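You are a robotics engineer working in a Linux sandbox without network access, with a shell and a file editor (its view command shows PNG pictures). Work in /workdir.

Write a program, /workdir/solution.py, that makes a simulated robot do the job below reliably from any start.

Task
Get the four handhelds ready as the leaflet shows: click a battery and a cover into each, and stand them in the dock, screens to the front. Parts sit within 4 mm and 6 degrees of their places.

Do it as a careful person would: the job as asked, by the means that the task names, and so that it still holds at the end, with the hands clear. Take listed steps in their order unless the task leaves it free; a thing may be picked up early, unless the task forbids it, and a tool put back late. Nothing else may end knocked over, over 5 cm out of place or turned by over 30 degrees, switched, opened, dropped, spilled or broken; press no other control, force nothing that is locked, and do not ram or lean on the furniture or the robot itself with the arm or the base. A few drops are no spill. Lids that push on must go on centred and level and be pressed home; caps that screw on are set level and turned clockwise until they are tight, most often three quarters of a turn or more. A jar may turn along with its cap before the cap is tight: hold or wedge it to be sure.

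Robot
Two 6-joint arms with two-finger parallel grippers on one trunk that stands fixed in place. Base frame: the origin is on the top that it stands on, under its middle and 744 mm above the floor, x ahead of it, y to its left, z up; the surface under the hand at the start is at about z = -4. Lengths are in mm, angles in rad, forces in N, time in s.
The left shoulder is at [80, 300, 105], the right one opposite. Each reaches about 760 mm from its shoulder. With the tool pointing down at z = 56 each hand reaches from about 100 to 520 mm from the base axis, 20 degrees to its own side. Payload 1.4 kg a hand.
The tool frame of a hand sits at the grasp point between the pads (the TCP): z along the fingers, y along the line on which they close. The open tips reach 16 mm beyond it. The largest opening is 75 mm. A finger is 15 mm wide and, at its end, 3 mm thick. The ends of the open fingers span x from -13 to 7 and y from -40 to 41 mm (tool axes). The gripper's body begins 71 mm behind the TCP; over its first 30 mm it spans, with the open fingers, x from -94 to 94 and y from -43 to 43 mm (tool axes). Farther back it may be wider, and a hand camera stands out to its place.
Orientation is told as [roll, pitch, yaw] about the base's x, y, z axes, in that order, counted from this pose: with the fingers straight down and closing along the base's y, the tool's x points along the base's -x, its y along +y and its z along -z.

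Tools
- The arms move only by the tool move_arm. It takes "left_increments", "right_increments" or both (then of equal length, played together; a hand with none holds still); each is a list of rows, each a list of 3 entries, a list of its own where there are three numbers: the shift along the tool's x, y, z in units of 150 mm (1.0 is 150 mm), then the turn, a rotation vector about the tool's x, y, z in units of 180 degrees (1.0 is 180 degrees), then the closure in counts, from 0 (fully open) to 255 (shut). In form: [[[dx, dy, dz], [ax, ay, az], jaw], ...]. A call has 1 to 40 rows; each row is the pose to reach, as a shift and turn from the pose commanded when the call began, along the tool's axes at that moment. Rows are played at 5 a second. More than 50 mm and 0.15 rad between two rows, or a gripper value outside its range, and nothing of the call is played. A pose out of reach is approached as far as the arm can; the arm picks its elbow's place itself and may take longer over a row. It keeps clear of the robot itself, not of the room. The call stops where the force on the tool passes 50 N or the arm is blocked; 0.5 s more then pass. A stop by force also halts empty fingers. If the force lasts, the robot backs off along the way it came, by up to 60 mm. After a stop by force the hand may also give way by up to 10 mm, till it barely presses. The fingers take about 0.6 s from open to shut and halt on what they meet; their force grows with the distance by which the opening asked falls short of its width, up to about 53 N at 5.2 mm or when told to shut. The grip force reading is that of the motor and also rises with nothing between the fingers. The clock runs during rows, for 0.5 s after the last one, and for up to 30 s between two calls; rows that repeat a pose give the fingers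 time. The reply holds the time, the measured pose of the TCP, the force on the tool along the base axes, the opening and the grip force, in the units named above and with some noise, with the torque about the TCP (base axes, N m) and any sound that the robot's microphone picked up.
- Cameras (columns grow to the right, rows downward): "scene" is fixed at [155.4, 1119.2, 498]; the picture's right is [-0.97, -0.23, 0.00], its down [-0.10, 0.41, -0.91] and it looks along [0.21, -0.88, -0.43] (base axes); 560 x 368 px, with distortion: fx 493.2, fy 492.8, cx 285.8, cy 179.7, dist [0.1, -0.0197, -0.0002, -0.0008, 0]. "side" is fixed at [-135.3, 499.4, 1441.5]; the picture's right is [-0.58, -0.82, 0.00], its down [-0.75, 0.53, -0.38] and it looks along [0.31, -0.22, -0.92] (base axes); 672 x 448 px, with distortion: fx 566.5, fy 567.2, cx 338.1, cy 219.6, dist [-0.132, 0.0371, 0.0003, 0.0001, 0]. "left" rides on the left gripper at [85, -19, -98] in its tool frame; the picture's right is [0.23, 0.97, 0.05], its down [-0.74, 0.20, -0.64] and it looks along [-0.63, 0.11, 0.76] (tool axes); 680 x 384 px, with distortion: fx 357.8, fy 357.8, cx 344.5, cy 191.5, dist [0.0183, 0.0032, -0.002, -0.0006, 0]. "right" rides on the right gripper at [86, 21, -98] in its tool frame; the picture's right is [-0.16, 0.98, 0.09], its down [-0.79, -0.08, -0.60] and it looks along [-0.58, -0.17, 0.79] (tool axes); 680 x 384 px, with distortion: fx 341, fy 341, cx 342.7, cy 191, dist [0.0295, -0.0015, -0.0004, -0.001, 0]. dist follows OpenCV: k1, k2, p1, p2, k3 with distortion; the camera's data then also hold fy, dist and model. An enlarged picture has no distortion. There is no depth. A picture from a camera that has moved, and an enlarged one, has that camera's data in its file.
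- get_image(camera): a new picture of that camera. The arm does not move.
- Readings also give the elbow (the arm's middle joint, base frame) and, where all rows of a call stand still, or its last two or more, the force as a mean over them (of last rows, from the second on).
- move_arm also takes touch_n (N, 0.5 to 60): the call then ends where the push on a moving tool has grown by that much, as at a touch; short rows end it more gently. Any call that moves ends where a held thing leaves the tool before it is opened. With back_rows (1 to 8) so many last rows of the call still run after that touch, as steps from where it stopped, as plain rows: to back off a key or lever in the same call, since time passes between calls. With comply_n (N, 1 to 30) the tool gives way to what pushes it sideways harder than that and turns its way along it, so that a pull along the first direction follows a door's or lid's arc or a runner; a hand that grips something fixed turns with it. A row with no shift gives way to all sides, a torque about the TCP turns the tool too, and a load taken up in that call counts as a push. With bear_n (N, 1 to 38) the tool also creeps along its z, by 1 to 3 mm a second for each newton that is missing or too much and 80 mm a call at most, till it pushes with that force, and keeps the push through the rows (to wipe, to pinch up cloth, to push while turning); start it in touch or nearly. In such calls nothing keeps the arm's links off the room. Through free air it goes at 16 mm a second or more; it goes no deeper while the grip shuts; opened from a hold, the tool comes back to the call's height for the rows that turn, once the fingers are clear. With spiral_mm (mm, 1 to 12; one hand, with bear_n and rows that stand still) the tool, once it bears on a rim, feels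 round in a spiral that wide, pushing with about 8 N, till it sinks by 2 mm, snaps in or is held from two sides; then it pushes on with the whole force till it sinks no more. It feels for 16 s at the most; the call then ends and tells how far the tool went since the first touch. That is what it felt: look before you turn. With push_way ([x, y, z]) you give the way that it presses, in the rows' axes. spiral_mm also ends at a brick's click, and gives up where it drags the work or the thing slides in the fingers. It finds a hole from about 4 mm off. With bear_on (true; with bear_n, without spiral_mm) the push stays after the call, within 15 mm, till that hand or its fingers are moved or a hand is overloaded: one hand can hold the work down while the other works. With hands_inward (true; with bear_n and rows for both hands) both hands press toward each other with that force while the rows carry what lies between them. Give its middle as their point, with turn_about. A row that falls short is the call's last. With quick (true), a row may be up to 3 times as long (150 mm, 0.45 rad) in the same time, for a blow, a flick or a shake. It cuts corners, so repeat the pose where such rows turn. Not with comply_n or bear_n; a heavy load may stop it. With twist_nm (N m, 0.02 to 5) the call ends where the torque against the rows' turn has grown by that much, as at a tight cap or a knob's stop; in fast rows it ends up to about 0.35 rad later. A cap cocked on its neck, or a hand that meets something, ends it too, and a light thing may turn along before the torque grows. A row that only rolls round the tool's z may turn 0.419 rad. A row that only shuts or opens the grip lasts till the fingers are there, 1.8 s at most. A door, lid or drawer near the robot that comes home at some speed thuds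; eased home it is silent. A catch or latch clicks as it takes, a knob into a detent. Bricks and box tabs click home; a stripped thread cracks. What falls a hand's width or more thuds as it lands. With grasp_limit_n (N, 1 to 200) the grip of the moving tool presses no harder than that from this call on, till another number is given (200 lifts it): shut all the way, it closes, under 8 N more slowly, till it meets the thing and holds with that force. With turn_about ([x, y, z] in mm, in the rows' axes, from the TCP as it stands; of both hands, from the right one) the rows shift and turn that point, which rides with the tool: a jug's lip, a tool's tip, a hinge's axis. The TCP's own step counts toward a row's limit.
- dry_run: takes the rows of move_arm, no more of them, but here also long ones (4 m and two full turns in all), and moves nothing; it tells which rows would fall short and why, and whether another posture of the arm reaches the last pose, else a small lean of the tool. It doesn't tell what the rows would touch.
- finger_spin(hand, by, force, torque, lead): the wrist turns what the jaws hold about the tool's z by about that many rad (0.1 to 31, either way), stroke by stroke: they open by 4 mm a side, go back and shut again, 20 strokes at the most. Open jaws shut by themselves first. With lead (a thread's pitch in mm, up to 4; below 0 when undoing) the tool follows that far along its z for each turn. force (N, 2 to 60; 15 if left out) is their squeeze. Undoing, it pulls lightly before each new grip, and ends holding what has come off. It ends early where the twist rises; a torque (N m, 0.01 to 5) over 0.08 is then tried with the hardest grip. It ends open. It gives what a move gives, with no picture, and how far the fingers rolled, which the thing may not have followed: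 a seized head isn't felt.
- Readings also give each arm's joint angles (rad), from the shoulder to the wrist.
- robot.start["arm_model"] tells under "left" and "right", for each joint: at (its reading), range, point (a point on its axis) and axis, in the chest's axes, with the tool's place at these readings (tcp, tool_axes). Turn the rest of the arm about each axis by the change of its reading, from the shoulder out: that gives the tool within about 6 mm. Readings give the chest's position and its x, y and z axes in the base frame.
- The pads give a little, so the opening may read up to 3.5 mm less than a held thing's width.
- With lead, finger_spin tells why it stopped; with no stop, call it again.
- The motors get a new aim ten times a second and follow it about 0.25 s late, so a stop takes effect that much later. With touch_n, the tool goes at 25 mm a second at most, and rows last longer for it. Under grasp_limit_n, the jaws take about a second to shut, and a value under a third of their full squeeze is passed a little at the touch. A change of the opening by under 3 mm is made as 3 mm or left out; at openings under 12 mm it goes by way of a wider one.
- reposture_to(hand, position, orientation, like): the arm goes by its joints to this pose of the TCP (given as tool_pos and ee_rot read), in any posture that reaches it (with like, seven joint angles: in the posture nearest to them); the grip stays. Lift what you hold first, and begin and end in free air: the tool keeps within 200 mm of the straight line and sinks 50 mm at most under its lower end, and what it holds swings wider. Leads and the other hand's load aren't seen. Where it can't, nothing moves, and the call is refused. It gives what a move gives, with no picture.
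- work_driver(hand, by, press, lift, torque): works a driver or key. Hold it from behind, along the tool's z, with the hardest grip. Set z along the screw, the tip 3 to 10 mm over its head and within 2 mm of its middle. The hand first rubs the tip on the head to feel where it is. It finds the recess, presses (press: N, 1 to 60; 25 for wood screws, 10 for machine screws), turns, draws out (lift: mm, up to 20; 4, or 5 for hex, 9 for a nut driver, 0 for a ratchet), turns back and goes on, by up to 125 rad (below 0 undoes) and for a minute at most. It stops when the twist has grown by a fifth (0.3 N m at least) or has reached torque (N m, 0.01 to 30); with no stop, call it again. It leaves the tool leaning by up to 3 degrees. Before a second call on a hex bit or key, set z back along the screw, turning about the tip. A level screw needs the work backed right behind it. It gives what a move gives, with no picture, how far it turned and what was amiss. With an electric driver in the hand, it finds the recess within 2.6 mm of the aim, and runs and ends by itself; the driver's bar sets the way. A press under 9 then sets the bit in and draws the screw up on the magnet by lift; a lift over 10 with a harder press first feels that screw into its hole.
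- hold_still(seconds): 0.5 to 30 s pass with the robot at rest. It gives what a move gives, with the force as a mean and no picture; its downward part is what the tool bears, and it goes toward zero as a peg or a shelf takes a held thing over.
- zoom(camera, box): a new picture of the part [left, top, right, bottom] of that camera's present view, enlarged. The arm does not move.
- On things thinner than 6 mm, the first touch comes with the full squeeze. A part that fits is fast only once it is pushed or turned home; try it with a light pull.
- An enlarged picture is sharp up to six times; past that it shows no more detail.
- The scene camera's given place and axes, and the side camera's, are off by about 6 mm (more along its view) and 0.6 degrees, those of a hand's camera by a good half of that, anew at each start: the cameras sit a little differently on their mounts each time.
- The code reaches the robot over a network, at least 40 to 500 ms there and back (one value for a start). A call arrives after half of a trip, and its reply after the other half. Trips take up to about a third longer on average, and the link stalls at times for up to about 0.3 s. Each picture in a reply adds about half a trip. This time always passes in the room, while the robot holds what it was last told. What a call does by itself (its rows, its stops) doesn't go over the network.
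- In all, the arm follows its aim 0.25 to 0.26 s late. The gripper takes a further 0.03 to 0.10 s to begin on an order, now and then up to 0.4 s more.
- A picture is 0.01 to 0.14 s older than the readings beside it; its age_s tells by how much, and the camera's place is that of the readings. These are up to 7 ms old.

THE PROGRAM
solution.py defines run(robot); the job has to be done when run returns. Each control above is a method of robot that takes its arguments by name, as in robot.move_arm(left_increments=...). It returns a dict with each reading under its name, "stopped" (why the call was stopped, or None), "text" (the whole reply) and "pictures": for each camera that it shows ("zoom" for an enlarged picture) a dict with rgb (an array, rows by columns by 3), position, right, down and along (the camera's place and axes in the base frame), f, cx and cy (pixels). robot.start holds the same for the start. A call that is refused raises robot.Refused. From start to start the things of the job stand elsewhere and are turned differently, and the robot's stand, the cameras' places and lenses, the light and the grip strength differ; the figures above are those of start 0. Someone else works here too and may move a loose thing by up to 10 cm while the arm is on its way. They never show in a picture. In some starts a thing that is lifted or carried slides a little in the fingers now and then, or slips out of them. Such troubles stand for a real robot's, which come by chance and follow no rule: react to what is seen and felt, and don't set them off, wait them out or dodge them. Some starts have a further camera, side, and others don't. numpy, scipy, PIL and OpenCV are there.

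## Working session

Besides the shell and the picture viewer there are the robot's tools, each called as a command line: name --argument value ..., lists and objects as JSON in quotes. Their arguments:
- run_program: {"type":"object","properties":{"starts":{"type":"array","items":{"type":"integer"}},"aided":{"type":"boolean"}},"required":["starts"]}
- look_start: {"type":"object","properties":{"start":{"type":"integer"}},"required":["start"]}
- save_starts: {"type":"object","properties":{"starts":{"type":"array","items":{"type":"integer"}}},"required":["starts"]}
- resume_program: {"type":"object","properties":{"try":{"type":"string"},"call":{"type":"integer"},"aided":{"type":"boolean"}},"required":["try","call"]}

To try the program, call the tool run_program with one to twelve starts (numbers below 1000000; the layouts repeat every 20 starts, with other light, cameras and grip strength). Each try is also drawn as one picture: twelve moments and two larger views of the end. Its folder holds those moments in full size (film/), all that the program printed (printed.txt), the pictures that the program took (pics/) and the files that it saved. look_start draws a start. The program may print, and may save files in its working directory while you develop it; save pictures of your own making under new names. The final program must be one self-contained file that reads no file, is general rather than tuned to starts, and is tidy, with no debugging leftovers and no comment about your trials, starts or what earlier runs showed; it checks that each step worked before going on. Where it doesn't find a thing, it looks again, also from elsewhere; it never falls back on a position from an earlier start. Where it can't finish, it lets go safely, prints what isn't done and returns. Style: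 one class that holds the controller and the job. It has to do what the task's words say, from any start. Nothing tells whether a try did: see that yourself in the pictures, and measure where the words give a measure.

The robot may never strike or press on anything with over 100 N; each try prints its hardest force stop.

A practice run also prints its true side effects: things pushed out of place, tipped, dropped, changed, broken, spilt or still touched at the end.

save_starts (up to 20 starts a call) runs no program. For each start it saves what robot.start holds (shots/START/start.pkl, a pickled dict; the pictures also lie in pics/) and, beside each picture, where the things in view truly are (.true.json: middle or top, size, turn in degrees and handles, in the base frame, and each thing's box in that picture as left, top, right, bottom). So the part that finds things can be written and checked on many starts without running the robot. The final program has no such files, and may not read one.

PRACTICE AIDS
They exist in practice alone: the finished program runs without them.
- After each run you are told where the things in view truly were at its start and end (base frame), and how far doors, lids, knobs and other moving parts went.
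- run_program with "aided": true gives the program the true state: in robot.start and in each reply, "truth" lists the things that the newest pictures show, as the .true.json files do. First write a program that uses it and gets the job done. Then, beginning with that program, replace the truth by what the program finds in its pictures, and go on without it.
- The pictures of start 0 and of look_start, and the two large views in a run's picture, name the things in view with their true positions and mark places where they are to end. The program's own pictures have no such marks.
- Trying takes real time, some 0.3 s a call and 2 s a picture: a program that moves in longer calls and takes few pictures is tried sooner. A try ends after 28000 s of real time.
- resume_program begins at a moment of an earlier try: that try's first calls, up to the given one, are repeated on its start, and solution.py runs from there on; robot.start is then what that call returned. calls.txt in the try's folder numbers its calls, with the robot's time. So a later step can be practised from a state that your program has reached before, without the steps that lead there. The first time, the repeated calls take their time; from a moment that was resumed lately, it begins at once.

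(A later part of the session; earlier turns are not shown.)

```bash
cd /workdir; sed -n 420,860p solution.py
```

```text
     (5.5, 30), 8, [(COVER, ORIGIN)]),
]
# The same for things that have fallen on another face.
FALLEN = [
    (make_pattern(GOLD, 3, range(0, 360, 8),
                  [(rectangle(-27, 27, -75, 75), 0), (SCREEN, 0.15), (BUTTON, 1), (rectangle(-20, 20, -65, -20), 0.8)]),
     (33, 55), 3, [(CLOSED, shift(z=-11) @ FACE_UP)]),
    (make_pattern(ORANGE, 3, range(0, 180, 4), [(rectangle(-15, 15, -85, 85), 0), (rectangle(-5, 5, -75, 75), 1)]),
     (54,), 3, [(CLOSED, lying(0, 0, -27, yaw) @ side @ shift(z=-6.5)) for side in SIDES for yaw in (0, 180)]),
    (make_pattern(BLUE, 2, range(0, 180, 10), [(rectangle(-14, 14, -35, 35), 0), (rectangle(-7, 7, -27, 27), 1)]),
     (37,), 3, [(BATTERY, lying(0, 0, -18.5, yaw) @ side) for side in SIDES for yaw in (0, 180)]),
    (make_pattern(BLUE, 2, range(0, 180, 10), [(rectangle(-26, 26, -35, 35), 0), (rectangle(-18, 18, -27, 27), 1)]),
     (14, 38), 3, [(BATTERY, shift(z=-7) @ face) for face in (*FACES, turn(z=180))]),
]


# ---------------------------------------------------------------- the hand (y from a finger's pad outward)

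FINGER = [(-40, 1.25, -22.5), (-8.1, -0.15, 14.7), (3.65, 0.2, 16.45), (4.5, 2.8, 16.6), (4.7, 7.6, -11.3),
          (4.85, 16.85, -33.7)]
FINGER_HULLS = (FINGER[:5] + [(5, 0, -22)],
                [FINGER[0], FINGER[4], (5, 0, -11), (5, 24, -44), (5, 28, -56), (5, 28, -75), (5, 0, -75),
                 (-90, 1, -58), (-90, 1, -75)])
FINGER_BALLS = np.array([(-6.5, 1.5, 13.4, 1.5), (3, 1.5, 15, 1.5)] + [
    (x, radius, z, radius) for z, radius, back, count in (
        (7, 2.2, -12, 2), (0, 2.8, -18, 3), (-12, 4, -27, 3), (-25, 6.5, -36, 3), (-40, 10, -47, 3),
        (-60, 13.5, -80, 4)) for x in np.linspace(back, 5 - radius, count)])
PALM_BALLS = [(x, y, -85, 18) for x in (-80, -44, -8) for y in (-29, 0, 29)] + [
    (-44, 0, -120, 34), (-44, 0, -150, 36), (-44, 0, -185, 38), (5, 0, -125, 16), (30, 0, -122, 16), (55, 0, -118, 16)]
# Points along the forearm and the upper arm, as shares of the joints' places.
LINKS = np.r_[np.linspace(*np.eye(6)[[3, 2]], 6), np.linspace(*np.eye(6)[[2, 1]], 6)[1:4]]
LATTICE = np.array(list(itertools.product((-1, 0, 1), (-1, -0.5, 0, 0.5, 1), (-1, 1))))
# The boxes that the robot's trunk and the feet of its arms fill.
FIXTURES = [(shift(z=15), (58, 58, 20)), (shift(z=30), (42, 42, 30)), (shift(z=55), (32, 32, 60)),
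            (shift(-65, 0, 350), (85, 22, 250))] + [
    solid for y in (300, -300) for solid in ((shift(67, y, 70), (48, 45, 75)), (shift(60, y, 0), (52, 102, 10)))]


def on_finger(points, side, opening):
    """Points of a finger in the tool's axes."""
    points = np.array(points, float)
    points[:, 1] = side * (points[:, 1] + opening / 2)
    return points


def finger_shape(opening, eye):
    """The outline of both fingers as the hand's camera sees it."""
    edges = []
    for side in (1, -1):
        corners = on_finger(FINGER[0 if opening / 2 - side * eye[1] > 6 else 2:], side, opening)[::-side]
        edges += [edge(a, b, (0.66, 0, -0.75), np.zeros(3), -LIGHT, weight=3 if np.linalg.norm(a - b) < 5 else 1)
                  for a, b in zip(corners, corners[1:])]
    return make_shape(1.0, edges)


# ---------------------------------------------------------------- grasps

def make_grasp(kind, frame, tilt, price, reach=(4, 0, 16.5)):
    """A grasp that brings the tool's point `reach` to the origin of a frame on a thing. The fingers
    come down the frame's z and close along its y; `tilt` leans the hand towards its camera."""
    return SimpleNamespace(frame=frame, hold=turn(y=-tilt) @ DOWN @ shift(*np.negative(reach)), price=price,
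                           width=2 * np.abs(frame[:3, 1]) @ kind.half)


def squared(held):
    """The nearest pose in the tool's axes in which a thing sits square and centred between the pads."""
    across = held[:3, :3] @ np.rint(held[1, :3])
    held = nudge((0, 0, 0, *np.cross(across, EYE[1]))) @ held
    return shift(y=-held[1, 3]) @ held


BATTERY.grasps, COVER.grasps = (
    [make_grasp(kind, face @ lying(0, 0, -3, yaw) @ shift(-5), tilt, price + (yaw % 180 == 0) * across)
     for face in FACES for yaw in (0, 90, 180, 270) for tilt, price in ((0, 0), (-10, 1), (10, 1), (20, 4))]
    for kind, across in ((BATTERY, 0.5), (COVER, 1.5)))
CLOSED.grasps = [make_grasp(CLOSED, face @ lying(0, y, -4.5, yaw) @ shift(-5), tilt, price + (abs(tilt) + abs(y)) / 15)
                 for face, ys, price in ((ORIGIN, (0, -18, -36), 0), (FACE_UP, (0,), 25))
                 for yaw in (90, 270) for y in ys for tilt in (0, -12, 15, 30)]
CLOSED.grasps += [make_grasp(CLOSED, FACE_UP @ lying(0, y, 1, 90), tilt, price + abs(y - 36) / 10, (-2, 0, 5))
                  for y in (48, 36) for tilt, price in ((-35, 0), (-20, 1.5), (-45, 0.5))]
BATTERY.side_grasps = [make_grasp(BATTERY, side @ lying(0, 0, 4, yaw) @ shift(-5), tilt, 0)
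                       for side in SIDES for yaw in (0, 90, 180, 270) for tilt in (0, -20, 20)]
CLOSED.side_grasps = [make_grasp(CLOSED, side @ lying(0, y, 12, yaw) @ shift(-5), tilt, abs(tilt) / 15 + (y < 0))
                      for side in SIDES for yaw in (90, 270) for y in (52, -52) for tilt in (0, 20)]
COVER.side_grasps = []
PRESSES = {kind.name: [make_grasp(kind, lying(0, 0, kind.half[2], yaw), tilt, tilt / 10)
                       for yaw in (0, 90, 180, 270) for tilt in (0, 12)] for kind in (BATTERY, COVER)}

STAGES = (SimpleNamespace(part=BATTERY, before=EMPTY, after=LOADED, seat=BATTERY_SEAT, yaws=(0,)),
          SimpleNamespace(part=COVER, before=LOADED, after=CLOSED, seat=COVER_SEAT, yaws=(0, 180)))
ON_SEAT = (2.5, 11, 6)  # the misfit up to which a part can be pressed home


def least(table):
    """The index of a table's least effort."""
    if not np.isfinite(table).any():
        raise RuntimeError("neither hand reaches")
    return np.unravel_index(table.argmin(), table.shape)


# ---------------------------------------------------------------- pictures (poses in the camera's axes)

EDGE_NOISE = 0.7  # pixels
CLOSE, NEAR, WIDE, FAR = (2, 2), (4, 2, 2), (16, 8, 3, 2, 2), (24, 16, 8, 3, 2, 2)  # the reaches of a fit's rounds
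SWARM = np.random.default_rng(0).normal(size=(100, 6)) * (np.arange(100) * 0.382 % 1)[:, None]


def camera_pose(picture):
    pose = shift(*picture["position"])
    axes = np.array([picture["right"], picture["down"], picture["along"]]).T
    pose[:3, :3] = Rotation.from_matrix(axes).as_matrix()
    return pose


def make_view(picture):
    """A picture without its distortion, and for each pixel the depth up to which nothing hides things."""
    f, centre = picture["f"], np.array([picture["cx"], picture["cy"]])
    rgb = picture["rgb"].astype(np.float32)
    free = np.full(rgb.shape[:2], 2000, np.float32)
    if picture.get("dist") is not None:
        lens, ideal = (np.array([[f, 0, centre[0]], [0, fy, centre[1]], [0, 0, 1]]) for fy in (picture["fy"], f))
        maps = cv2.initUndistortRectifyMap(lens, np.array(picture["dist"], float), None, ideal,
                                           free.shape[::-1], cv2.CV_32FC1)
        rgb = cv2.remap(rgb, *maps, cv2.INTER_CUBIC, borderMode=cv2.BORDER_REPLICATE)
        free = cv2.remap(free, *maps, cv2.INTER_NEAREST)
    smooth = cv2.GaussianBlur(rgb, (0, 0), 0.7)
    colour = np.dstack([rgb, 100 * np.ptp(smooth, axis=2) / (np.abs(smooth).max(2) + 25)])
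    return SimpleNamespace(f=f, centre=centre, colour=colour, free=cv2.erode(free, np.ones((5, 5)), borderValue=0))


def project(view, points):
    return view.centre + view.f * points[..., :2] / np.maximum(points[..., 2:], 1.0)


def shows(view, points):
    """Which points fall on a free part of the picture."""
    u, v = np.rint(project(view, points)).astype(int).T
    height, width = view.free.shape
    ok = (points[:, 2] > 20) & (u >= 0) & (u < width) & (v >= 0) & (v < height)
    ok[ok] = view.free[v[ok], u[ok]] > points[ok, 2]
    return ok


def leave_out(view, points, margin):
    """Leave out the part of the picture that a convex body covers."""
    points = points[points[:, 2] > 10]
    if len(points) > 2:
        hull = cv2.convexHull(np.rint(project(view, points)).astype(np.int32))
        cv2.fillConvexPoly(view.free, hull, 0)
        cv2.polylines(view.free, [hull], True, 0, 2 * margin)


def laid_on(view, plane, half, cell):
    """The picture laid onto a plane (rows along its y), and which cells of it are in view."""
    x, y = np.meshgrid(*(np.arange(-int(h / cell), int(h / cell) + 1) * cell for h in half))
    points = apply(plane, np.c_[x.ravel(), y.ravel(), np.zeros(x.size)])
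    steep = np.abs(points @ plane[:3, 2]) > 0.33 * np.linalg.norm(points, axis=1)
    pixels = project(view, points).reshape(*x.shape, 2).astype(np.float32)
    smooth = cv2.GaussianBlur(view.colour, (0, 0), 0.5 * cell)
    return cv2.remap(smooth, pixels, None, cv2.INTER_LINEAR), (shows(view, points) & steep).reshape(x.shape)


def candidates(view, pattern, plane, count):
    """The likeliest poses of a pattern on a plane, by masked correlation over all its turns."""
    cell, grid = pattern.cell, [fft.next_fast_len(700 // pattern.cell, real=True)] * 2
    colour, seen = laid_on(view, plane, (335, 335), cell)
    value, middle = colour @ pattern.tint * seen, len(seen) // 2 - pattern.half
    picture = fft.rfft2(np.array([seen, value, value * value], np.float32), grid)[[0, 0, 0, 1, 2, 1]]
    best, yaws = np.zeros(grid, np.float32), np.zeros(grid)
    for yaw, grids in pattern.grids.items():
        spectra = fft.rfft2(grids, grid).conj()
        n, t, tt, v, vv, tv = fft.irfft2(picture * spectra[[0, 1, 2, 0, 0, 1]], grid)
        n = np.maximum(n, 1)
        energy = np.maximum(tt - t * t / n, 0.02 * n) * np.maximum(vv - v * v / n, 60 * n)
        score = (tv - t * v / n) / np.sqrt(energy) * np.clip(2 * n / spectra[0, 0, 0].real - 0.5, 0, 1)
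        yaws[score > best] = yaw
        best = np.maximum(best, score)
    found = []
    while len(found) < count and best.max() > 0.45:
        row, column = (int(i) for i in np.unravel_index(best.argmax(), grid))
        found.append(plane @ lying((column - middle) * cell, (row - middle) * cell, 0, yaws[row, column]))
        cv2.circle(best, (column, row), int(30 / cell), 0, -1)
    return found


def edges_in(view, shape, pose, blocks=()):
    """The shape's edge points in view: index, place, pixel, normal to the inside and weight."""
    index, point, inward, weight = facing(shape, inverse(pose)[:3, 3])
    point = apply(pose, point)
    ok = shows(view, point)
    if ok.any():
        ok &= ~hidden(np.zeros(3), point, blocks, 1.0)
    index, point, inward, weight = index[ok], point[ok], inward[ok], weight[ok]
    pixel = project(view, point)
    along = project(view, point + 0.1 * shape.along[index] @ pose[:3, :3].T) - pixel
    normal = along[:, ::-1] * (1, -1) / (np.linalg.norm(along, axis=1)[:, None] + 1e-12)
    inward = project(view, point + 0.1 * inward @ pose[:3, :3].T) - pixel
    normal *= np.sign((normal * inward).sum(1))[:, None]
    spacing = np.linalg.norm(along, axis=1) * 10 * shape.step
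    return index, point, pixel, normal, weight * np.minimum(1, spacing / 5)


def match_edges(view, tint, pixel, normal, reach):
    """For each edge point, how far along its normal the picture has its strongest such edges, and how strong."""
    steps = np.arange(-2 * reach - 4, 2 * reach + 5) / 2
    line = pixel[:, None] + steps[:, None] * normal[:, None]
    side = 1.2 * normal[:, None, ::-1] * (1, -1)
    colour = sum(cv2.remap(view.colour, (line + k * side).astype(np.float32), None, cv2.INTER_LINEAR,
                           borderMode=cv2.BORDER_REPLICATE) for k in (-1, 0, 1)) / 3
    slope = ndimage.correlate1d(np.einsum("ijk,ik->ij", colour, tint), [-0.3, -0.45, 0, 0.45, 0.3], axis=1)
    before, here, after = slope[:, 2:-4], slope[:, 3:-3], slope[:, 4:-2]
    strength = np.maximum(here, 0) * (here >= before) * (here > after)
    offset = steps[3:-3] + np.clip(0.25 * (before - after) / np.minimum(before - 2 * here + after, -1e-6), -0.25, 0.25)
    best = np.arange(len(pixel)), np.argsort(-strength, axis=1)[:, :2 + reach // 5].T
    return offset[best], strength[best]


def fit_shape(view, shape, guess, doubt, reaches, blocks=()):
    """Fit a shape to the picture's edges, from a guess that is good to the spread `doubt`. Each round
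    lets a swarm of starts settle on the edges within its reach (pixels), and goes on from the best.

    Gives the pose, its covariance, the amount of edges in view, the amount found (support),
    their ratio (score) and the points found."""
    pose, prior = guess, np.diag(1 / doubt ** 2)
    for reach in reaches:
        index, point, pixel, normal, weight = edges_in(view, shape, pose, blocks)
        if len(index) < 12:
            return SimpleNamespace(pose=guess, amount=0.0, support=0.0, score=0.0)
        offset, strength = match_edges(view, shape.tint[index], pixel, normal, reach)
        trust = np.clip((strength - 1.5) / 4, 0, 1)
        worth = trust * (strength + 10) / (strength + 14)
        pull = view.f / point[:, 2:] * np.c_[normal, -(normal * point[:, :2] / point[:, 2:]).sum(1)]
        rows = np.c_[pull @ pose[:3, :3], np.cross(point - pose[:3, 3], pull) @ pose[:3, :3]]
        back, steps = between(pose, guess), SWARM[:1 if reach < 3 else 4 * reach] * doubt
        steps *= min(1.0, 1.3 * reach / np.linalg.norm(rows * doubt, axis=1).mean())
        for width in np.geomspace(max(1.0, 0.3 * reach), 0.7, 3 + min(reach // 2, 4)):
            miss = offset - (steps @ rows.T)[:, None]
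            share = worth / (1 + (miss / width) ** 2) ** 2
            share *= weight / np.maximum(share.sum(1, keepdims=True), 1) / EDGE_NOISE ** 2
            information = rows.T @ (share.sum(1)[:, :, None] * rows) + prior
            steps = np.linalg.solve(information, ((share * offset).sum(1) @ rows + prior @ back)[:, :, None])[:, :, 0]
        miss = offset - (steps @ rows.T)[:, None]
        best = ((worth * np.exp(-miss ** 2)).max(1) @ weight - 0.5 * (((steps - back) / doubt) ** 2).sum(1)).argmax()
        pose = pose @ nudge(steps[best])
    support = weight * (trust * (np.abs(miss[best]) < 1) * (strength > 0.6 * strength[0])).max(0)
    return SimpleNamespace(pose=pose, noise=np.linalg.inv(information[best]), points=point[support > 0.9 * weight],
                           amount=weight.sum(), support=support.sum(), score=support.sum() / weight.sum())


def merit(fit):
    return fit.score * fit.support ** 0.3


def explained(view, fit):
    """Whether a fit has found little but the edges of the things that have been found before."""
    if fit.support < 5:
        return True
    known = (cdist(project(view, fit.points), project(view, view.points)) < 4).any(1)
    return known.sum() >= 0.6 * len(known)


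# ---------------------------------------------------------------- the controller and the job

PLAY = math.radians(0.12)  # by how much a joint strays from its steady error
MODEL_NOISE = np.diag(spread((0.15, 0.15, 0.3), 0.15) ** 2)
JOSTLE = spread((3, 3, 0), (0, 0, 2))  # by how much a handheld may slide when it is worked on
HOVER = shift(z=48)
TOUCH = 11  # N: more than the joints' friction shows in free air
CHART_MIDDLE, CHART_HALF, CHART_CELL = (230, 0), (181, 301), 3
FOOTPRINT = np.array(list(itertools.product(np.linspace(-1, 1, 11), np.linspace(-1, 1, 17), [0])))
# The ways in which a thing can swing and slide between the pads.
SLIPS = [turn(y=16 * a) @ shift(18 * x, 0, 18 * z) for a, x, z in itertools.product((-1, 0, 1), repeat=3)]

# Postures of the left arm (the right one mirrors them): the wrist's bearing, radius and height, pitch, tilt, roll.
REST = (20, 190, 300, 0, 0, 0)
SURVEY = [(-25, 220, 306, 0, 0, 0), (-68, 230, 306, 0, 0, 0), (-55, 300, 306, 0, 0, 55), (-35, 400, 290, -8, 0, 35),
          (-30, 300, 356, -30, 0, 0), (-35, 340, 290, 0, 20, -60), (0, 250, 270, 0, 0, 80), (25, 180, 296, 0, 0, 0),
          (-10, 170, 296, 0, 0, 0)]
# Views of these points cover the table.
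TOUR = [(250, 100), (140, 0), (280, -120), (280, -260), (420, -50), (420, 180), (280, 300), (260, 430)]


class Job:
    """The belief about the arms and the things, the moves of the arms, and the steps of the job."""

    def __init__(self, robot):
        self.robot = robot
        self.unknowns, self.cov, self.things = [], np.zeros((0, 0)), []
        self.size = self.unknown(np.array([0.97]), [0.04])
        self.floor = self.unknown(np.zeros(1), [10.0])
        self.hands = [self.make_hand("left", 1), self.make_hand("right", -1)]
        self.random = np.random.default_rng(0)
        self.fences = [np.array([[1.0, 0.0, -600.0]])] * 2
        self.stages, self.last_seen, self.calibrated = list(STAGES), None, False
        self.roughness, self.vacated, self.lost = 60, [], []
        self.clicks, self.askew = 0, None
        self.failures, self.moves = [], 0  # since the job last got ahead
        self.note(robot.start)
        self.prior = self.unknowns.copy(), self.cov.copy()

    def make_hand(self, name, side):
        start = self.robot.start
        arm = make_arm(start["arm_model"][name], np.array(start["chest position"]))
        hand = SimpleNamespace(name=name, side=side, arm=arm, jaw=0, q=SQUARE, aim=ORIGIN, retreat=None)
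        hand.base = self.unknown(arm.foot, spread((10, 4, 3), (0.4, 1, 0.6)))
        hand.bias = self.unknown(np.zeros(6), np.radians([0.1, 0.7, 0.7, 3, 3, 3]))
        hand.play = self.unknown(np.zeros(6), [PLAY] * 6)
        hand.flange = self.unknown(ORIGIN, spread((1, 0.5, 2), 0.15))
        mount = inverse(self.reading(start, hand)) @ camera_pose(start["pictures"][name])
        hand.camera = self.unknown(mount, spread((2.5, 2.5, 4), 0.25), holder=hand)
        return hand

    # ------------------------------------------------------------ what is known

    def unknown(self, value, doubt, **fields):
        """Add a pose or a vector to the filter."""
        slot = slice(len(self.cov), len(self.cov) + len(doubt))
        self.cov = linalg.block_diag(self.cov, np.diag(np.square(doubt)))
        self.unknowns.append(SimpleNamespace(slot=slot, value=value, **fields))
        return self.unknowns[-1]

    def loosen(self, unknown, doubt, keep=1.0):
        """Add doubt to an unknown, of whose ties to the others the share `keep` stays."""
        self.cov[unknown.slot] *= keep
        self.cov[:, unknown.slot] *= keep
        self.cov[unknown.slot, unknown.slot] += np.diag(np.square(doubt))

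    def observe(self, rows, miss, noise, gate=np.inf):
        """Take in a measurement, unless it is less likely than the gate allows."""
        link = self.cov @ rows.T
        weight = np.linalg.inv(rows @ link + noise)
        if miss @ weight @ miss > gate:
            return False
        step = link @ weight @ miss
        self.cov -= link @ weight @ link.T
        self.cov = (self.cov + self.cov.T) / 2
        for unknown in self.unknowns:
            change = step[unknown.slot]
            unknown.value = unknown.value @ nudge(change) if unknown.value.ndim == 2 else unknown.value + change
        return True

    @staticmethod
    def reading(reply, hand):
        pose = shift(*reply[hand.name + "_tool_pos"])
        pose[:3, :3] = Rotation.from_euler("xyz", reply[hand.name + "_ee_rot"]).as_matrix()
        return pose @ DOWN

    def note(self, reply):
        """Take in the readings of a reply."""
        self.reply = reply
        for hand in self.hands:
            q = joints_of(hand.arm, inverse(hand.arm.foot) @ self.reading(reply, hand))
            keep = math.exp(-3 * np.linalg.norm(q - hand.q))
            hand.play.value = hand.play.value * keep
            hand.q, hand.opening, hand.force = q, reply[hand.name + "_opening"], np.array(reply[hand.name + "_force"])
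            strain = max(0.0, np.linalg.norm(hand.force) - 6) / 12
            self.loosen(hand.play, [PLAY * (math.sqrt(1 - keep ** 2) + strain)] * 6, keep)

    @property
    def scale(self):
        return self.size.value[0]

    def other(self, hand):
        return self.hands[hand is self.hands[0]]

    def load(self, hand):
        return next((thing for thing in self.things if thing.holder is hand), None)

    def of_kind(self, *kinds):
        return [thing for thing in self.things if thing.kind in kinds]

    @staticmethod
    def tool(hand):
        """Where the tool truly is."""
        return hand.base.value @ chain(hand.arm, hand.q + hand.bias.value + hand.play.value)[0] @ hand.flange.value

    @staticmethod
    def joints(hand, pose):
        """What the joints read when the tool truly is at a pose."""
        q = joints_of(hand.arm, inverse(hand.base.value) @ pose @ inverse(hand.flange.value))
        return q - hand.bias.value - hand.play.value

    def where(self, body):
        return self.tool(body.holder) @ body.value if body.holder else body.value

    def motion(self, body):
        """How a thing or a camera moves in the room with each of the unknowns."""
        rows, hand = np.zeros((6, len(self.cov))), body.holder
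        rows[:, body.slot] = adjoint(self.where(body))
        if hand:
            _, points, axes = chain(hand.arm, hand.q + hand.bias.value)
            base = rows[:, hand.base.slot] = adjoint(hand.base.value)
            rows[:, hand.bias.slot] = rows[:, hand.play.slot] = base @ np.c_[np.cross(points, axes), axes].T
            rows[:, hand.flange.slot] = adjoint(self.tool(hand))
        return rows

    def new_thing(self, kind, pose):
        """A thing is fresh until it is seen at its place, and a handheld firm once its last part has clicked."""
        return self.unknown(pose, spread(100, 30), kind=kind, holder=None, fresh=True, firm=False, wedged=False,
                            sightings=0, leads=0)

    def put(self, thing, pose, holder, doubt):
        """Believe afresh that a thing is at a pose, held by a hand or by none."""
        thing.holder, thing.value = holder, inverse(self.tool(holder)) @ pose if holder else pose
        self.loosen(thing, doubt, 0.0)

    def settle(self, thing):
        """Use that a thing lies level, and at the height of the trays' floors, where that agrees with its look."""
        pose, rows = thing.value, np.zeros((3, len(self.cov)))
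        rows[:, thing.slot] = np.kron(np.eye(2), pose[:3, :3])[2:5]
        if self.observe(rows[1:], np.cross(pose[:3, 2], EYE[2])[:2] * pose[2, 2], np.eye(2) * 0.002 ** 2, 14):
            height = -4 if thing.kind is DOCK else thing.kind.half[2]
            rows[0, self.floor.slot], rows[0, self.size.slot] = -1, -height
            self.observe(rows[:1], self.floor.value + height * self.scale - thing.value[2, 3], 0.3 ** 2, 12)

    def solids(self, things, grow=0.0):
        """The boxes that things fill, in the room."""
        return [(self.where(thing) @ scaled(frame, self.scale), half * self.scale + grow)
                for thing in things for frame, half in thing.kind.solids]

    # ------------------------------------------------------------ looking

    def as_seen(self, view, pose):
        """A pose in the camera's axes, as far away as it would be for a thing of the model's size."""
        return scaled(inverse(self.where(view.hand.camera)) @ pose, 1 / self.scale)

    def in_room(self, view, pose):
        return self.where(view.hand.camera) @ scaled(pose, self.scale)

    def screens(self, view, things):
        """The boxes by which things hide others in a view."""
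        back = inverse(self.where(view.hand.camera))
        return [(scaled(back @ frame, 1 / self.scale), half / self.scale) for frame, half in self.solids(things)]

    def photograph(self, hand):
        """A new view, with a fit of the hand's own fingers, and then without the robot's parts."""
        view = make_view(self.robot.get_image(camera=hand.name)["pictures"][hand.name])
        view.hand, view.reply = hand, self.reply
        back = inverse(hand.camera.value)
        view.fingers = fit_shape(view, finger_shape(hand.opening, hand.camera.value[:3, 3]), back,
                                 spread((3, 3, 5), 0.2), FAR)
```

```bash
cd /workdir; sed -n 860,1300p solution.py
```

```text
                                 spread((3, 3, 5), 0.2), FAR)
        for side, hull in itertools.product((1, -1), FINGER_HULLS):
            leave_out(view, apply(back, on_finger(hull, side, hand.opening)), 4)
        leave_out(view, apply(back, list(itertools.product((8, -90), (-62, 62), (-64, -100)))), 2)
        other, back = self.other(hand), inverse(self.where(hand.camera))
        balls, free = self.balls(other, other.q, other.opening), view.free.copy()
        for middle, radius in sorted(zip(apply(back, balls[:, :3]), balls[:, 3] + 4), key=lambda b: b[1] - b[0][2]):
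            if middle[2] > max(radius + 6, 0.4 * np.linalg.norm(middle)):
                pixels = view.f * radius * np.linalg.norm(middle) / middle[2] ** 2
                cv2.circle(free, [int(p) for p in project(view, middle)], int(pixels), middle[2] - radius, -1)
        view.free = np.minimum(view.free, free)
        return view

    def absorb_fingers(self, view):
        """Learn from the fingers' outline how the camera sits on the hand."""
        camera, fit = view.hand.camera, view.fingers
        if fit.score > 0.8:
            rows = np.zeros((3, len(self.cov)))
            rows[:, camera.slot] = -adjoint(camera.value)[:3]
            self.observe(rows, (camera.value @ fit.pose)[:3, 3], fit.noise[:3, :3] + 0.3 ** 2 * EYE, 25)

    def sight(self, view, thing):
        """How the pose of a thing in a view changes with each of the unknowns."""
        pose = self.where(thing)
        rows = adjoint(inverse(pose)) @ (self.motion(thing) - self.motion(view.hand.camera))
        rows[:3, self.size.slot] = inverse(self.as_seen(view, pose))[:3, 3:]
        rows[:3] /= self.scale
        return rows

    def absorb(self, view, thing, fit, sure):
        """Take in the fit of a thing; where a sure one doesn't agree with the belief, the thing has moved."""
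        def agrees():
            miss = between(self.as_seen(view, self.where(thing)), fit.pose)
            return self.observe(self.sight(view, thing), miss, fit.noise + MODEL_NOISE, 35)

        if thing.fresh or not agrees():
            if not sure:
                return
            self.put(thing, self.in_room(view, fit.pose), thing.holder, spread(100, 30))
            agrees()
            if not thing.holder:
                self.settle(thing)
        thing.fresh, thing.sightings = False, thing.sightings + 1
        view.found.append(thing)
        view.points = np.concatenate([view.points, fit.points])

    def convincing(self, view, kind, fit):
        """Whether a fit proves a thing at a new place: it is good and sharp, hides no edges that have been
        found, and has the thing rest on the table or on other things."""
        if fit.score < kind.scores[1] or fit.support < kind.support:
            return False
        behind = hidden(np.zeros(3), view.points, [(fit.pose @ frame, half) for frame, half in kind.shape.blocks], -2)
        if (np.diag(fit.noise) > spread(2.5, 2.5) ** 2).any() or behind.sum() > 10:
            return False
        pose, leeway = self.in_room(view, fit.pose), 8 if self.calibrated else 35
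        body = np.concatenate([apply(self.on(pose, frame), LATTICE * half * self.scale) for frame, half in kind.solids])
        height = body[:, 2].min() - self.floor.value[0] + 2
        borne = any(distances(body, frame, half).min() < 5 for frame, half in self.solids(
            thing for thing in self.things + self.lost if thing.kind is not kind or thing in view.found))
        if kind is DOCK:
            return abs(height) < leeway and lean(pose) < leeway / 3
        sunk = height < -leeway or inside(pose[:3, 3], self.solids(self.of_kind(DOCK), 2))
        return not sunk and (height < leeway or borne)

    def refit(self, view, thing):
        """Fit a known thing near its place, and farther off where that isn't good. Things mostly slide along
        the pads or the top that bears them, and are taken to have moved in other ways only on good evidence."""
        shape, guess = thing.kind.shape, self.as_seen(view, self.where(thing))
        screens = self.screens(view, [other for other in self.things if other not in [thing, *view.missed]])
        rows, normal, free = self.sight(view, thing), np.abs(thing.value[1 if thing.holder else 2, :3]), spread(8, 4)
        sliding = spread(4.5 - 4 * normal, 0.8 + 3 * normal)
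        likely = np.clip(2 * np.sqrt(np.diag(rows @ self.cov @ rows.T)), sliding, free)
        best = fit_shape(view, shape, guess, likely, CLOSE if thing.holder is view.hand else NEAR, screens)
        if thing.holder is view.hand:
            guess = self.as_seen(view, self.tool(view.hand) @ squared(thing.value))
        for doubt, margin in ((likely, 1.1), (free, 1.2 if thing.fresh else 1.9)):
            if best.score * margin < 1:
                fit = fit_shape(view, shape, guess, doubt, FAR, screens)
                rise = np.abs(between(guess, fit.pose)[:3]) @ normal
                if fit.score > thing.kind.scores[0] - 0.1 and merit(fit) > (margin + rise / 50) * merit(best):
                    best = fit
        if thing.holder and thing.kind is CLOSED and best.score < CLOSED.scores[0] and best.amount > CLOSED.support:
            for slip in SLIPS:
                guess = self.as_seen(view, self.tool(thing.holder) @ slip @ squared(thing.value))
                fit = fit_shape(view, shape, guess, free, FAR, screens)
                if fit.score > CLOSED.scores[1] and fit.support > max(CLOSED.support, best.support):
                    best = fit
        return self.recount(view, thing, best, screens) if thing.kind is DOCK else best

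    def recount(self, view, dock, fit, screens):
        """The dock looks much the same one pocket along: believe it there when the views so far speak for that."""
        steps = ORIGIN, shift(PITCH), shift(-PITCH)
        fits = [fit] + [fit_shape(view, DOCK.shape, fit.pose @ step, spread(2, 1), NEAR, screens) for step in steps[1:]]
        evidence = np.array([fit.support - 0.45 * fit.amount for fit in fits])
        dock.leads = np.maximum(dock.leads + evidence - evidence[0], -200)
        best = (dock.leads - (0, 10, 10)).argmax()
        if best:
            self.put(dock, self.on(dock.value, steps[best]), None, spread(10, 3))
            dock.leads = 0
        return fits[best]

    def track(self, view):
        """Measure the known things in a view, from the top down, and list those that should show but don't."""
        view.found, view.missed, view.hunches, view.points = [], [], [], np.zeros((0, 3))
        for thing in sorted(self.things, key=lambda thing: -self.where(thing)[2, 3]):
            kind = thing.kind
            if shows(view, apply(self.as_seen(view, self.where(thing)), kind.shape.point)).mean() < 0.15:
                continue
            fit = self.refit(view, thing)
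            score = 0 if explained(view, fit) else (fit.support - 5) / fit.amount
            if score > kind.scores[0] - 0.1:
                loose = thing.holder or thing.fresh
                self.absorb(view, thing, fit, score > kind.scores[0] if loose else self.convincing(view, kind, fit))
            elif score < kind.scores[0] - 0.2 and fit.amount > kind.support and not thing.holder:
                view.missed.append(thing)
        return view

    def look(self, hand):
        return self.track(self.photograph(hand))

    def scan(self, view, fallen=False):
        """Search a view for things that are new or not where they were, or also for those that may have fallen."""
        for thing in view.missed:
            self.miss(thing)
        for thing in self.lost:
            self.examine(view, [(thing.kind, self.as_seen(view, thing.value))])
        sought = [DOCK, *(stage.part for stage in self.stages)]
        sought += [self.stages[0].before, self.stages[0].after] if self.stages else [CLOSED]
        searches = SEARCHES[any(thing.kind is DOCK for thing in view.found):] + (FALLEN if fallen else [])
        for pattern, heights, count, options in searches:
            options = [(kind, pose) for kind, pose in options if kind in sought]
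            for height in heights if options else ():
                plane = shift(*self.tool(view.hand)[:2, 3], self.floor.value[0] + height * self.scale)
                for spot in candidates(view, pattern, self.as_seen(view, plane), count):
                    self.examine(view, [(kind, spot @ pose) for kind, pose in options])
        for pocket in () if self.stages else self.pockets():
            self.examine(view, [(CLOSED, self.as_seen(view, pocket))])

    def examine(self, view, guesses):
        """Believe in the best of some guesses if it convinces, and no longer in the things whose place it takes."""
        screens = self.screens(view, [thing for thing in self.things if thing.holder or thing in view.found])
        kind, fit = max(((kind, fit_shape(view, kind.shape, guess, spread(12, (4, 4, 8)), WIDE, screens))
                         for kind, guess in guesses), key=lambda option: merit(option[1]))
        if 0.45 < fit.score < 0.9:
            fit = max(fit, fit_shape(view, kind.shape, fit.pose, spread(10, 10), FAR, screens), key=merit)
        if explained(view, fit):
            return
        if self.convincing(view, kind, fit):
            thing = self.new_thing(kind, self.in_room(view, fit.pose))
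            for old in self.things:
                if not old.holder and old not in view.found and (
                        old.kind is DOCK if kind is DOCK else inside(old.value[:3, 3], self.solids([thing], 3))):
                    self.forget(old)
            self.things.append(thing)
            self.absorb(view, thing, fit, True)
        elif fit.score > 0.7 and fit.support > 14:
            view.hunches.append(fit)

    def forget(self, thing):
        self.things = [other for other in self.things if other is not thing]

    def miss(self, thing):
        """Count a thing as lost. The arms keep clear of its last place until all things are found again."""
        self.last_seen = self.where(thing)[:3, 3]
        self.forget(thing)
        if not thing.holder:
            self.lost.append(thing)

    def digest(self, views):
        """Find all things anew in some views."""
        self.things, self.lost = [], []
        for view in views:
            self.note(view.reply)
            self.absorb_fingers(view)
            self.scan(self.track(view))
        return self.things

    def calibrate(self, views):
        """Learn each arm's errors from its own views, and then how the arms stand to each other from the things
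        that both have seen."""
        found = [self.digest([view for view in views if view.hand is hand]) for hand in self.hands]
        offsets = [b.value[:3, 3] - a.value[:3, 3] for a, b in itertools.product(*found) if a.kind is b.kind]
        offsets = [offset for offset in offsets if (np.abs(offset) < (70, 33, 25)).all()]
        for hand in self.hands if offsets else ():
            hand.base.value = shift(*np.median(offsets, axis=0) * hand.side / 2) @ hand.base.value

    def survey(self):
        """Look over the table with both hands. A first pass through the pictures learns the arms' errors,
        and a second one, which starts from these, the things' places."""
        views, firm = [], [thing for thing in self.things if thing.firm]
        for hand, posture in itertools.product(self.hands, SURVEY):
            self.ask_opening(hand, 75)
            with contextlib.suppress(RuntimeError):
                self.travel(hand, self.posed(hand, posture))
            views.append(self.photograph(hand))
        for self.calibrated, learn in ((False, self.calibrate), (True, self.digest)):
            self.unknowns, self.cov = (part.copy() for part in self.prior)
            learn(views)
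        for view in views:
            self.note(view.reply)
            self.chart(view)
        for kinds in (HANDHELDS, [BATTERY], [COVER]):
            for thing in sorted(self.of_kind(*kinds), key=lambda thing: -thing.sightings)[4:]:
                self.forget(thing)
        for thing in self.things:
            thing.firm = any(old.kind is thing.kind and gap(old.value, thing.value)[0] < 40 for old in firm)
        anchor = sum(np.eye(len(self.cov))[hand.base.slot] for hand in self.hands)[[0, 1, 2, 5]]
        self.observe(anchor, np.zeros(4), 0.0)  # no picture tells where the whole scene is, so keep it from drifting
        self.last_seen = None

    def outline(self, kinds, width):
        """The half planes that bound the table between the robot and some kinds of things."""
        corners = [apply(frame, LATTICE * half)[:, :2] for frame, half in self.solids(self.of_kind(*kinds))]
        return ConvexHull(np.concatenate(corners + [rectangle(-100, 200, -420, width)])).equations

    def chart(self, view):
        """Note how plain the table looks between the arms: things can be set down where it shows no edges."""
        plane = self.as_seen(view, shift(*CHART_MIDDLE, self.floor.value[0] - 4))
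        colour, seen = laid_on(view, plane, np.divide(CHART_HALF, self.scale), CHART_CELL / self.scale)
        steps = ndimage.morphological_gradient(cv2.blur(colour, (2, 2)), (3, 3, 1)).max(2)
        self.roughness = np.minimum(self.roughness, np.where(ndimage.binary_erosion(seen), steps, 60))

    def rough(self, pose, half):
        """The strongest edge that the table shows under a thing."""
        points = apply(pose, FOOTPRINT * (half * self.scale + 10))[:, :2]
        cells = (points - CHART_MIDDLE)[:, ::-1] / CHART_CELL + np.array(self.roughness.shape) // 2
        return np.sort(ndimage.map_coordinates(self.roughness, cells.T, order=0, cval=60))[-5:].mean()

    # ------------------------------------------------------------ keeping clear

    def balls(self, hand, q, opening, load=None):
        """Balls (x, y, z, radius) that fill a hand's load, the hand, and its arm down to the shoulder."""
        pose, points, axes = chain(hand.arm, q + hand.bias.value + hand.play.value)
        balls = [np.c_[apply(self.on(load.value, frame), LATTICE * half * self.scale), np.zeros(len(LATTICE))]
                 for frame, half in (load.kind.solids if load else ())]
        balls = np.concatenate(balls + [on_finger(FINGER_BALLS, 1, opening), on_finger(FINGER_BALLS, -1, opening),
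                                        PALM_BALLS, [[*apply(hand.camera.value, (0, 0, -12)), 32]]])
        balls[:, :3] = apply(pose @ hand.flange.value, balls[:, :3])
        links = np.concatenate([[points[4] + 24 * axes[4]], LINKS @ points])
        balls = np.concatenate([balls, np.c_[links, np.full(len(links), 39.0)]])
        balls[:, :3] = apply(hand.base.value, balls[:, :3])
        return balls

    def surroundings(self, hand, but=(), alone=False):
        """What a hand has to keep clear of; `alone` leaves out the other arm."""
        boxes = self.solids(thing for thing in self.things + self.lost if thing.holder is not hand and thing not in but)
        boxes += FIXTURES + [(shift(z=self.floor.value[0] - 104), (2000, 2000, 100))]
        other = self.other(hand)
        return SimpleNamespace(backs=np.array([inverse(frame)[:3] for frame, _ in boxes]),
                               halves=np.array([half for _, half in boxes])[:, :, None],
                               arm=self.balls(other, other.q, other.opening)[-1 if alone else 0:])

    def clearance(self, balls, around):
        """How far an arm's balls stay from the things, from the arms, and inside the known part of the room."""
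        centres, radii = balls[:, :3], balls[:, 3]
        beyond = np.abs(around.backs[:, :, :3] @ centres.T + around.backs[:, :, 3:]) - around.halves
        things = np.linalg.norm(np.maximum(beyond, 0), axis=1) + np.minimum(beyond.max(1), 0) - radii
        trays, dock = ((centres[:, :2] @ fence[:, :2].T + fence[:, 2]).max(1) for fence in self.fences)
        return np.array([things[:, :-3].min(), min(apart(balls, around.arm), apart(balls[:-len(LINKS)], balls[-3:])),
                         (np.maximum(35 + 0.36 * centres[:, 2] - trays, 20 - dock) - radii).min()])

    def effort(self, hand, pose, opening, around):
        """How awkward a pose is for an arm; infinite where it can't be taken."""
        q = self.joints(hand, pose)
        spare = slack(hand.arm, q)
        if spare < 3:
            return np.inf
        things, arms, fence = self.clearance(self.balls(hand, q, opening), around)
        if things < -1.5 or arms < 8:
            return np.inf
        return 25 / spare + 6 / (things + 2) + 30 / arms + max(0.0, -fence) / 1.5 + self.misgiving(hand, pose)

    def misgiving(self, hand, pose):
        """The extra effort of poses like those that a hand has just failed at, so that others get their turn."""
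        return sum(25 * math.exp(-max(gap(pose, aims[hand.name])) / 25) for aims in self.failures)

    def descend(self, cost, middle, reach):
        """The least cost and its place within a box, by ever narrower random draws around the best ones so far."""
        def draw(centres, share):
            places = centres + share * self.random.uniform(np.negative(reach), reach, centres.shape)
            places = np.clip(places, np.subtract(middle, reach), np.add(middle, reach))
            return [(cost(place), place) for place in places]

        best = draw(np.tile(middle, (350, 1)), 1.0)
        for share, count in ((0.5, 12), (0.35, 10), (0.25, 6), (0.2, 4), (0.15, 3), (0.1, 2), (0.05, 1)):
            best = sorted(best, key=lambda option: option[0])[:count]
            best += draw(np.tile([place for _, place in best], (60 // count, 1)), share)
        return min(best, key=lambda option: option[0])

    def route(self, hand, goal, onward):
        """Poses that lead to a goal: the straight way through the postures, or else a detour. The robot's own
        check has to let the tool through them, and on to some further poses."""
        around, load = self.surroundings(hand), self.load(hand)
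        opening = max(hand.opening, 75 - hand.jaw / 3.4)

        def margins(pose):
            q = self.joints(hand, pose)
            return np.append(self.clearance(self.balls(hand, q, opening, load), around), slack(hand.arm, q))

        ends = self.tool(hand), goal
        needed = np.minimum((16, 25, 0, 1), np.minimum(*map(margins, ends)) - (2, 3, 5, 1))
        a, b = (posture_of(hand.arm, inverse(hand.arm.foot) @ pose) for pose in ends)
        refusals = 0
        for attempt in range(600):
            width = min(1.0, attempt / 150 + refusals / 4) * np.array([0.3, 70, 50, 0.3, 0.3, 0.3])
            bend = (self.random.normal(size=6) + (0.3 * hand.side, -0.7, 1, -0.3, 0, 0)) * width
            shares = np.sort(self.random.uniform(size=(2, 6 if attempt > 200 else 1)), axis=0)
            poses = self.arc(hand, [a, *(a + (b - a) * shares + bend)[:2 * attempt], b])
            if all((margins(pose) >= needed).all() for pose in poses[1::2] + poses[::2]):
                rows = self.rows(hand, self.steps(hand, poses[::-1 - len(poses) // 36][::-1] + list(onward)))
                if "short" not in self.robot.dry_run(**rows)["text"]:
                    return poses
                refusals += 1
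                if refusals > 7:
                    break
        raise RuntimeError(f"the {hand.name} arm has no free way")

    # ------------------------------------------------------------ moving

    @staticmethod
    def posed(hand, posture):
        """The pose of one of the listed postures."""
        mirror = math.radians(hand.side)
        return hand.arm.foot @ pose_of(hand.arm, np.multiply(posture, (mirror, 1, 1, abs(mirror), mirror, mirror)))

    @staticmethod
    def arc(hand, postures):
        """Poses along a chain of postures, near enough to each other for rows."""
        poses = []
        for a, b in zip(postures, postures[1:]):
            probe = [pose_of(hand.arm, posture) for posture in np.linspace(a, b, 5)]
            count = 1 + int(4 * np.max([np.divide(gap(p, q), (30, 7)) for p, q in zip(probe, probe[1:])]))
            poses += [hand.arm.foot @ pose_of(hand.arm, posture) for posture in np.linspace(a, b, count + 1)[1:]]
        return poses

    def steps(self, hand, poses):
        """The nudges of the commanded pose that lead the tool through true poses; turns go on past half a circle."""
        here = chain(hand.arm, hand.q)[0]
        steps = [between(here, chain(hand.arm, self.joints(hand, pose))[0]) for pose in poses]
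        for last, step in zip(steps, steps[1:]):
            if np.linalg.norm(step[3:] - last[3:]) > np.pi:
                step[3:] *= 1 - 2 * np.pi / np.linalg.norm(step[3:])
        return steps

    @staticmethod
    def rows(hand, steps):
        rows = [[(step[:3] / 150).tolist(), (step[3:] / np.pi).tolist(), hand.jaw] for step in steps]
        return {hand.name + "_increments": rows}

    def command(self, hand, steps, **options):
        """Play nudges of the commanded pose as rows; gives why the call was stopped, or None."""
        self.note(self.robot.move_arm(**self.rows(hand, steps), **options))
        self.clicks += any(sound in self.reply["text"] for sound in ("snap", "click"))
        for thing in self.things:
            if thing.holder and thing.holder.opening < thing.holder.width - 5:
                self.lose(thing, "slipped out of the fingers")
        return self.reply["stopped"]

    def follow(self, hand, poses):
        """Lead the tool through true poses."""
        for k in range(0, len(poses), 40):
            if self.command(hand, self.steps(hand, poses[k:k + 40])):
                raise RuntimeError(f"the {hand.name} arm was stopped: {self.reply['stopped']}")

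    def line(self, hand, goal, step=12.0):
        """Move the tool straight to a pose, in rows of `step` mm."""
        here = self.tool(hand)
        way, (mm, degrees) = between(here, goal), gap(here, goal)
        count = 1 + int(max(mm / step, degrees / 4))
        self.follow(hand, [here @ nudge(way * (k + 1) / count) for k in range(count)])

    def reach(self, hand, goal, within=1.0, step=12.0):
        """Move straight to a pose, and correct what the soft joints leave of the way, unless the hand touches."""
        for _ in range(3):
            if np.abs(between(goal, self.tool(hand)) * (1, 1, 0.7, 100, 100, 60)).max() < within:
                break
            self.line(hand, goal, step)
            if gap(goal, self.tool(hand))[0] > 12 or np.linalg.norm(hand.force) > 1.5 * TOUCH:
                raise RuntimeError(f"the {hand.name} hand was held up")
            if np.linalg.norm(hand.force) > TOUCH:
                break

    def travel(self, hand, goal, *onward):
        """Take a free way to a goal from which the tool is to go on to further poses."""
        hand.aim = (*onward, goal)[0]
        if max(gap(self.tool(hand), goal)) > 4:
            poses, hand.retreat = self.route(hand, goal, onward), None
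            self.follow(hand, poses)
        hand.retreat = goal

    def park(self, hand):
        if gap(self.tool(hand), self.posed(hand, REST))[0] > 15:
            self.travel(hand, self.posed(hand, REST))

    @staticmethod
    def ask_opening(hand, opening):
        """Have the next rows open the fingers this wide."""
        hand.jaw = int(np.clip(255 - 3.4 * opening, 0, 255))

    def set_opening(self, hand, opening, **options):
        self.ask_opening(hand, opening)
        self.command(hand, np.zeros((2, 6)), **options)

    # ------------------------------------------------------------ taking and leaving things

    def lose(self, thing, why):
        """Count a thing as lost, and break off the step."""
        self.miss(thing)
        raise RuntimeError(f"a {thing.kind.name} {why}")

    def confirm(self, hand, *things):
        """Measure things again, and break off the step if one has gone or moved. Gives those that lie unseen."""
        before = [self.where(thing) for thing in things]
        view = self.look(hand)
        if view.missed or any(thing not in view.found for thing in things):
            self.scan(view)
        for thing, pose in zip(things, before):
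            if thing not in self.things or gap(pose, self.where(thing))[0] > 12:
                raise RuntimeError(f"a {thing.kind.name} is no longer at its place")
        return [thing for thing in things if thing not in view.found and not thing.holder]

    def hover(self, hand, things, place, *onward):
        """Go to the place from which the tool is to work on some things, and see them, if need be from beside it."""
        self.park(self.other(hand))
        for aside in (0, 55, -55):
            self.travel(hand, shift(z=abs(aside) / 3) @ place @ shift(y=aside), *onward)
            unseen = self.confirm(hand, *things)
            if not unseen:
                return self.travel(hand, place, *onward) if aside else None
        return self.lose(unseen[0], "can't be seen at its place")

    def on(self, pose, frame):
        """Where a frame of a model is on a thing at a pose."""
        return pose @ scaled(frame, self.scale)

    def at(self, pose, grasp):
        """Where the tool is in a grasp of a thing at a pose."""
        return self.on(pose, grasp.frame) @ grasp.hold

    def efforts(self, poses, grasps, but=(), room=3.0):
        """The efforts to come down on poses of a thing, by pose, hand and grasp."""
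```

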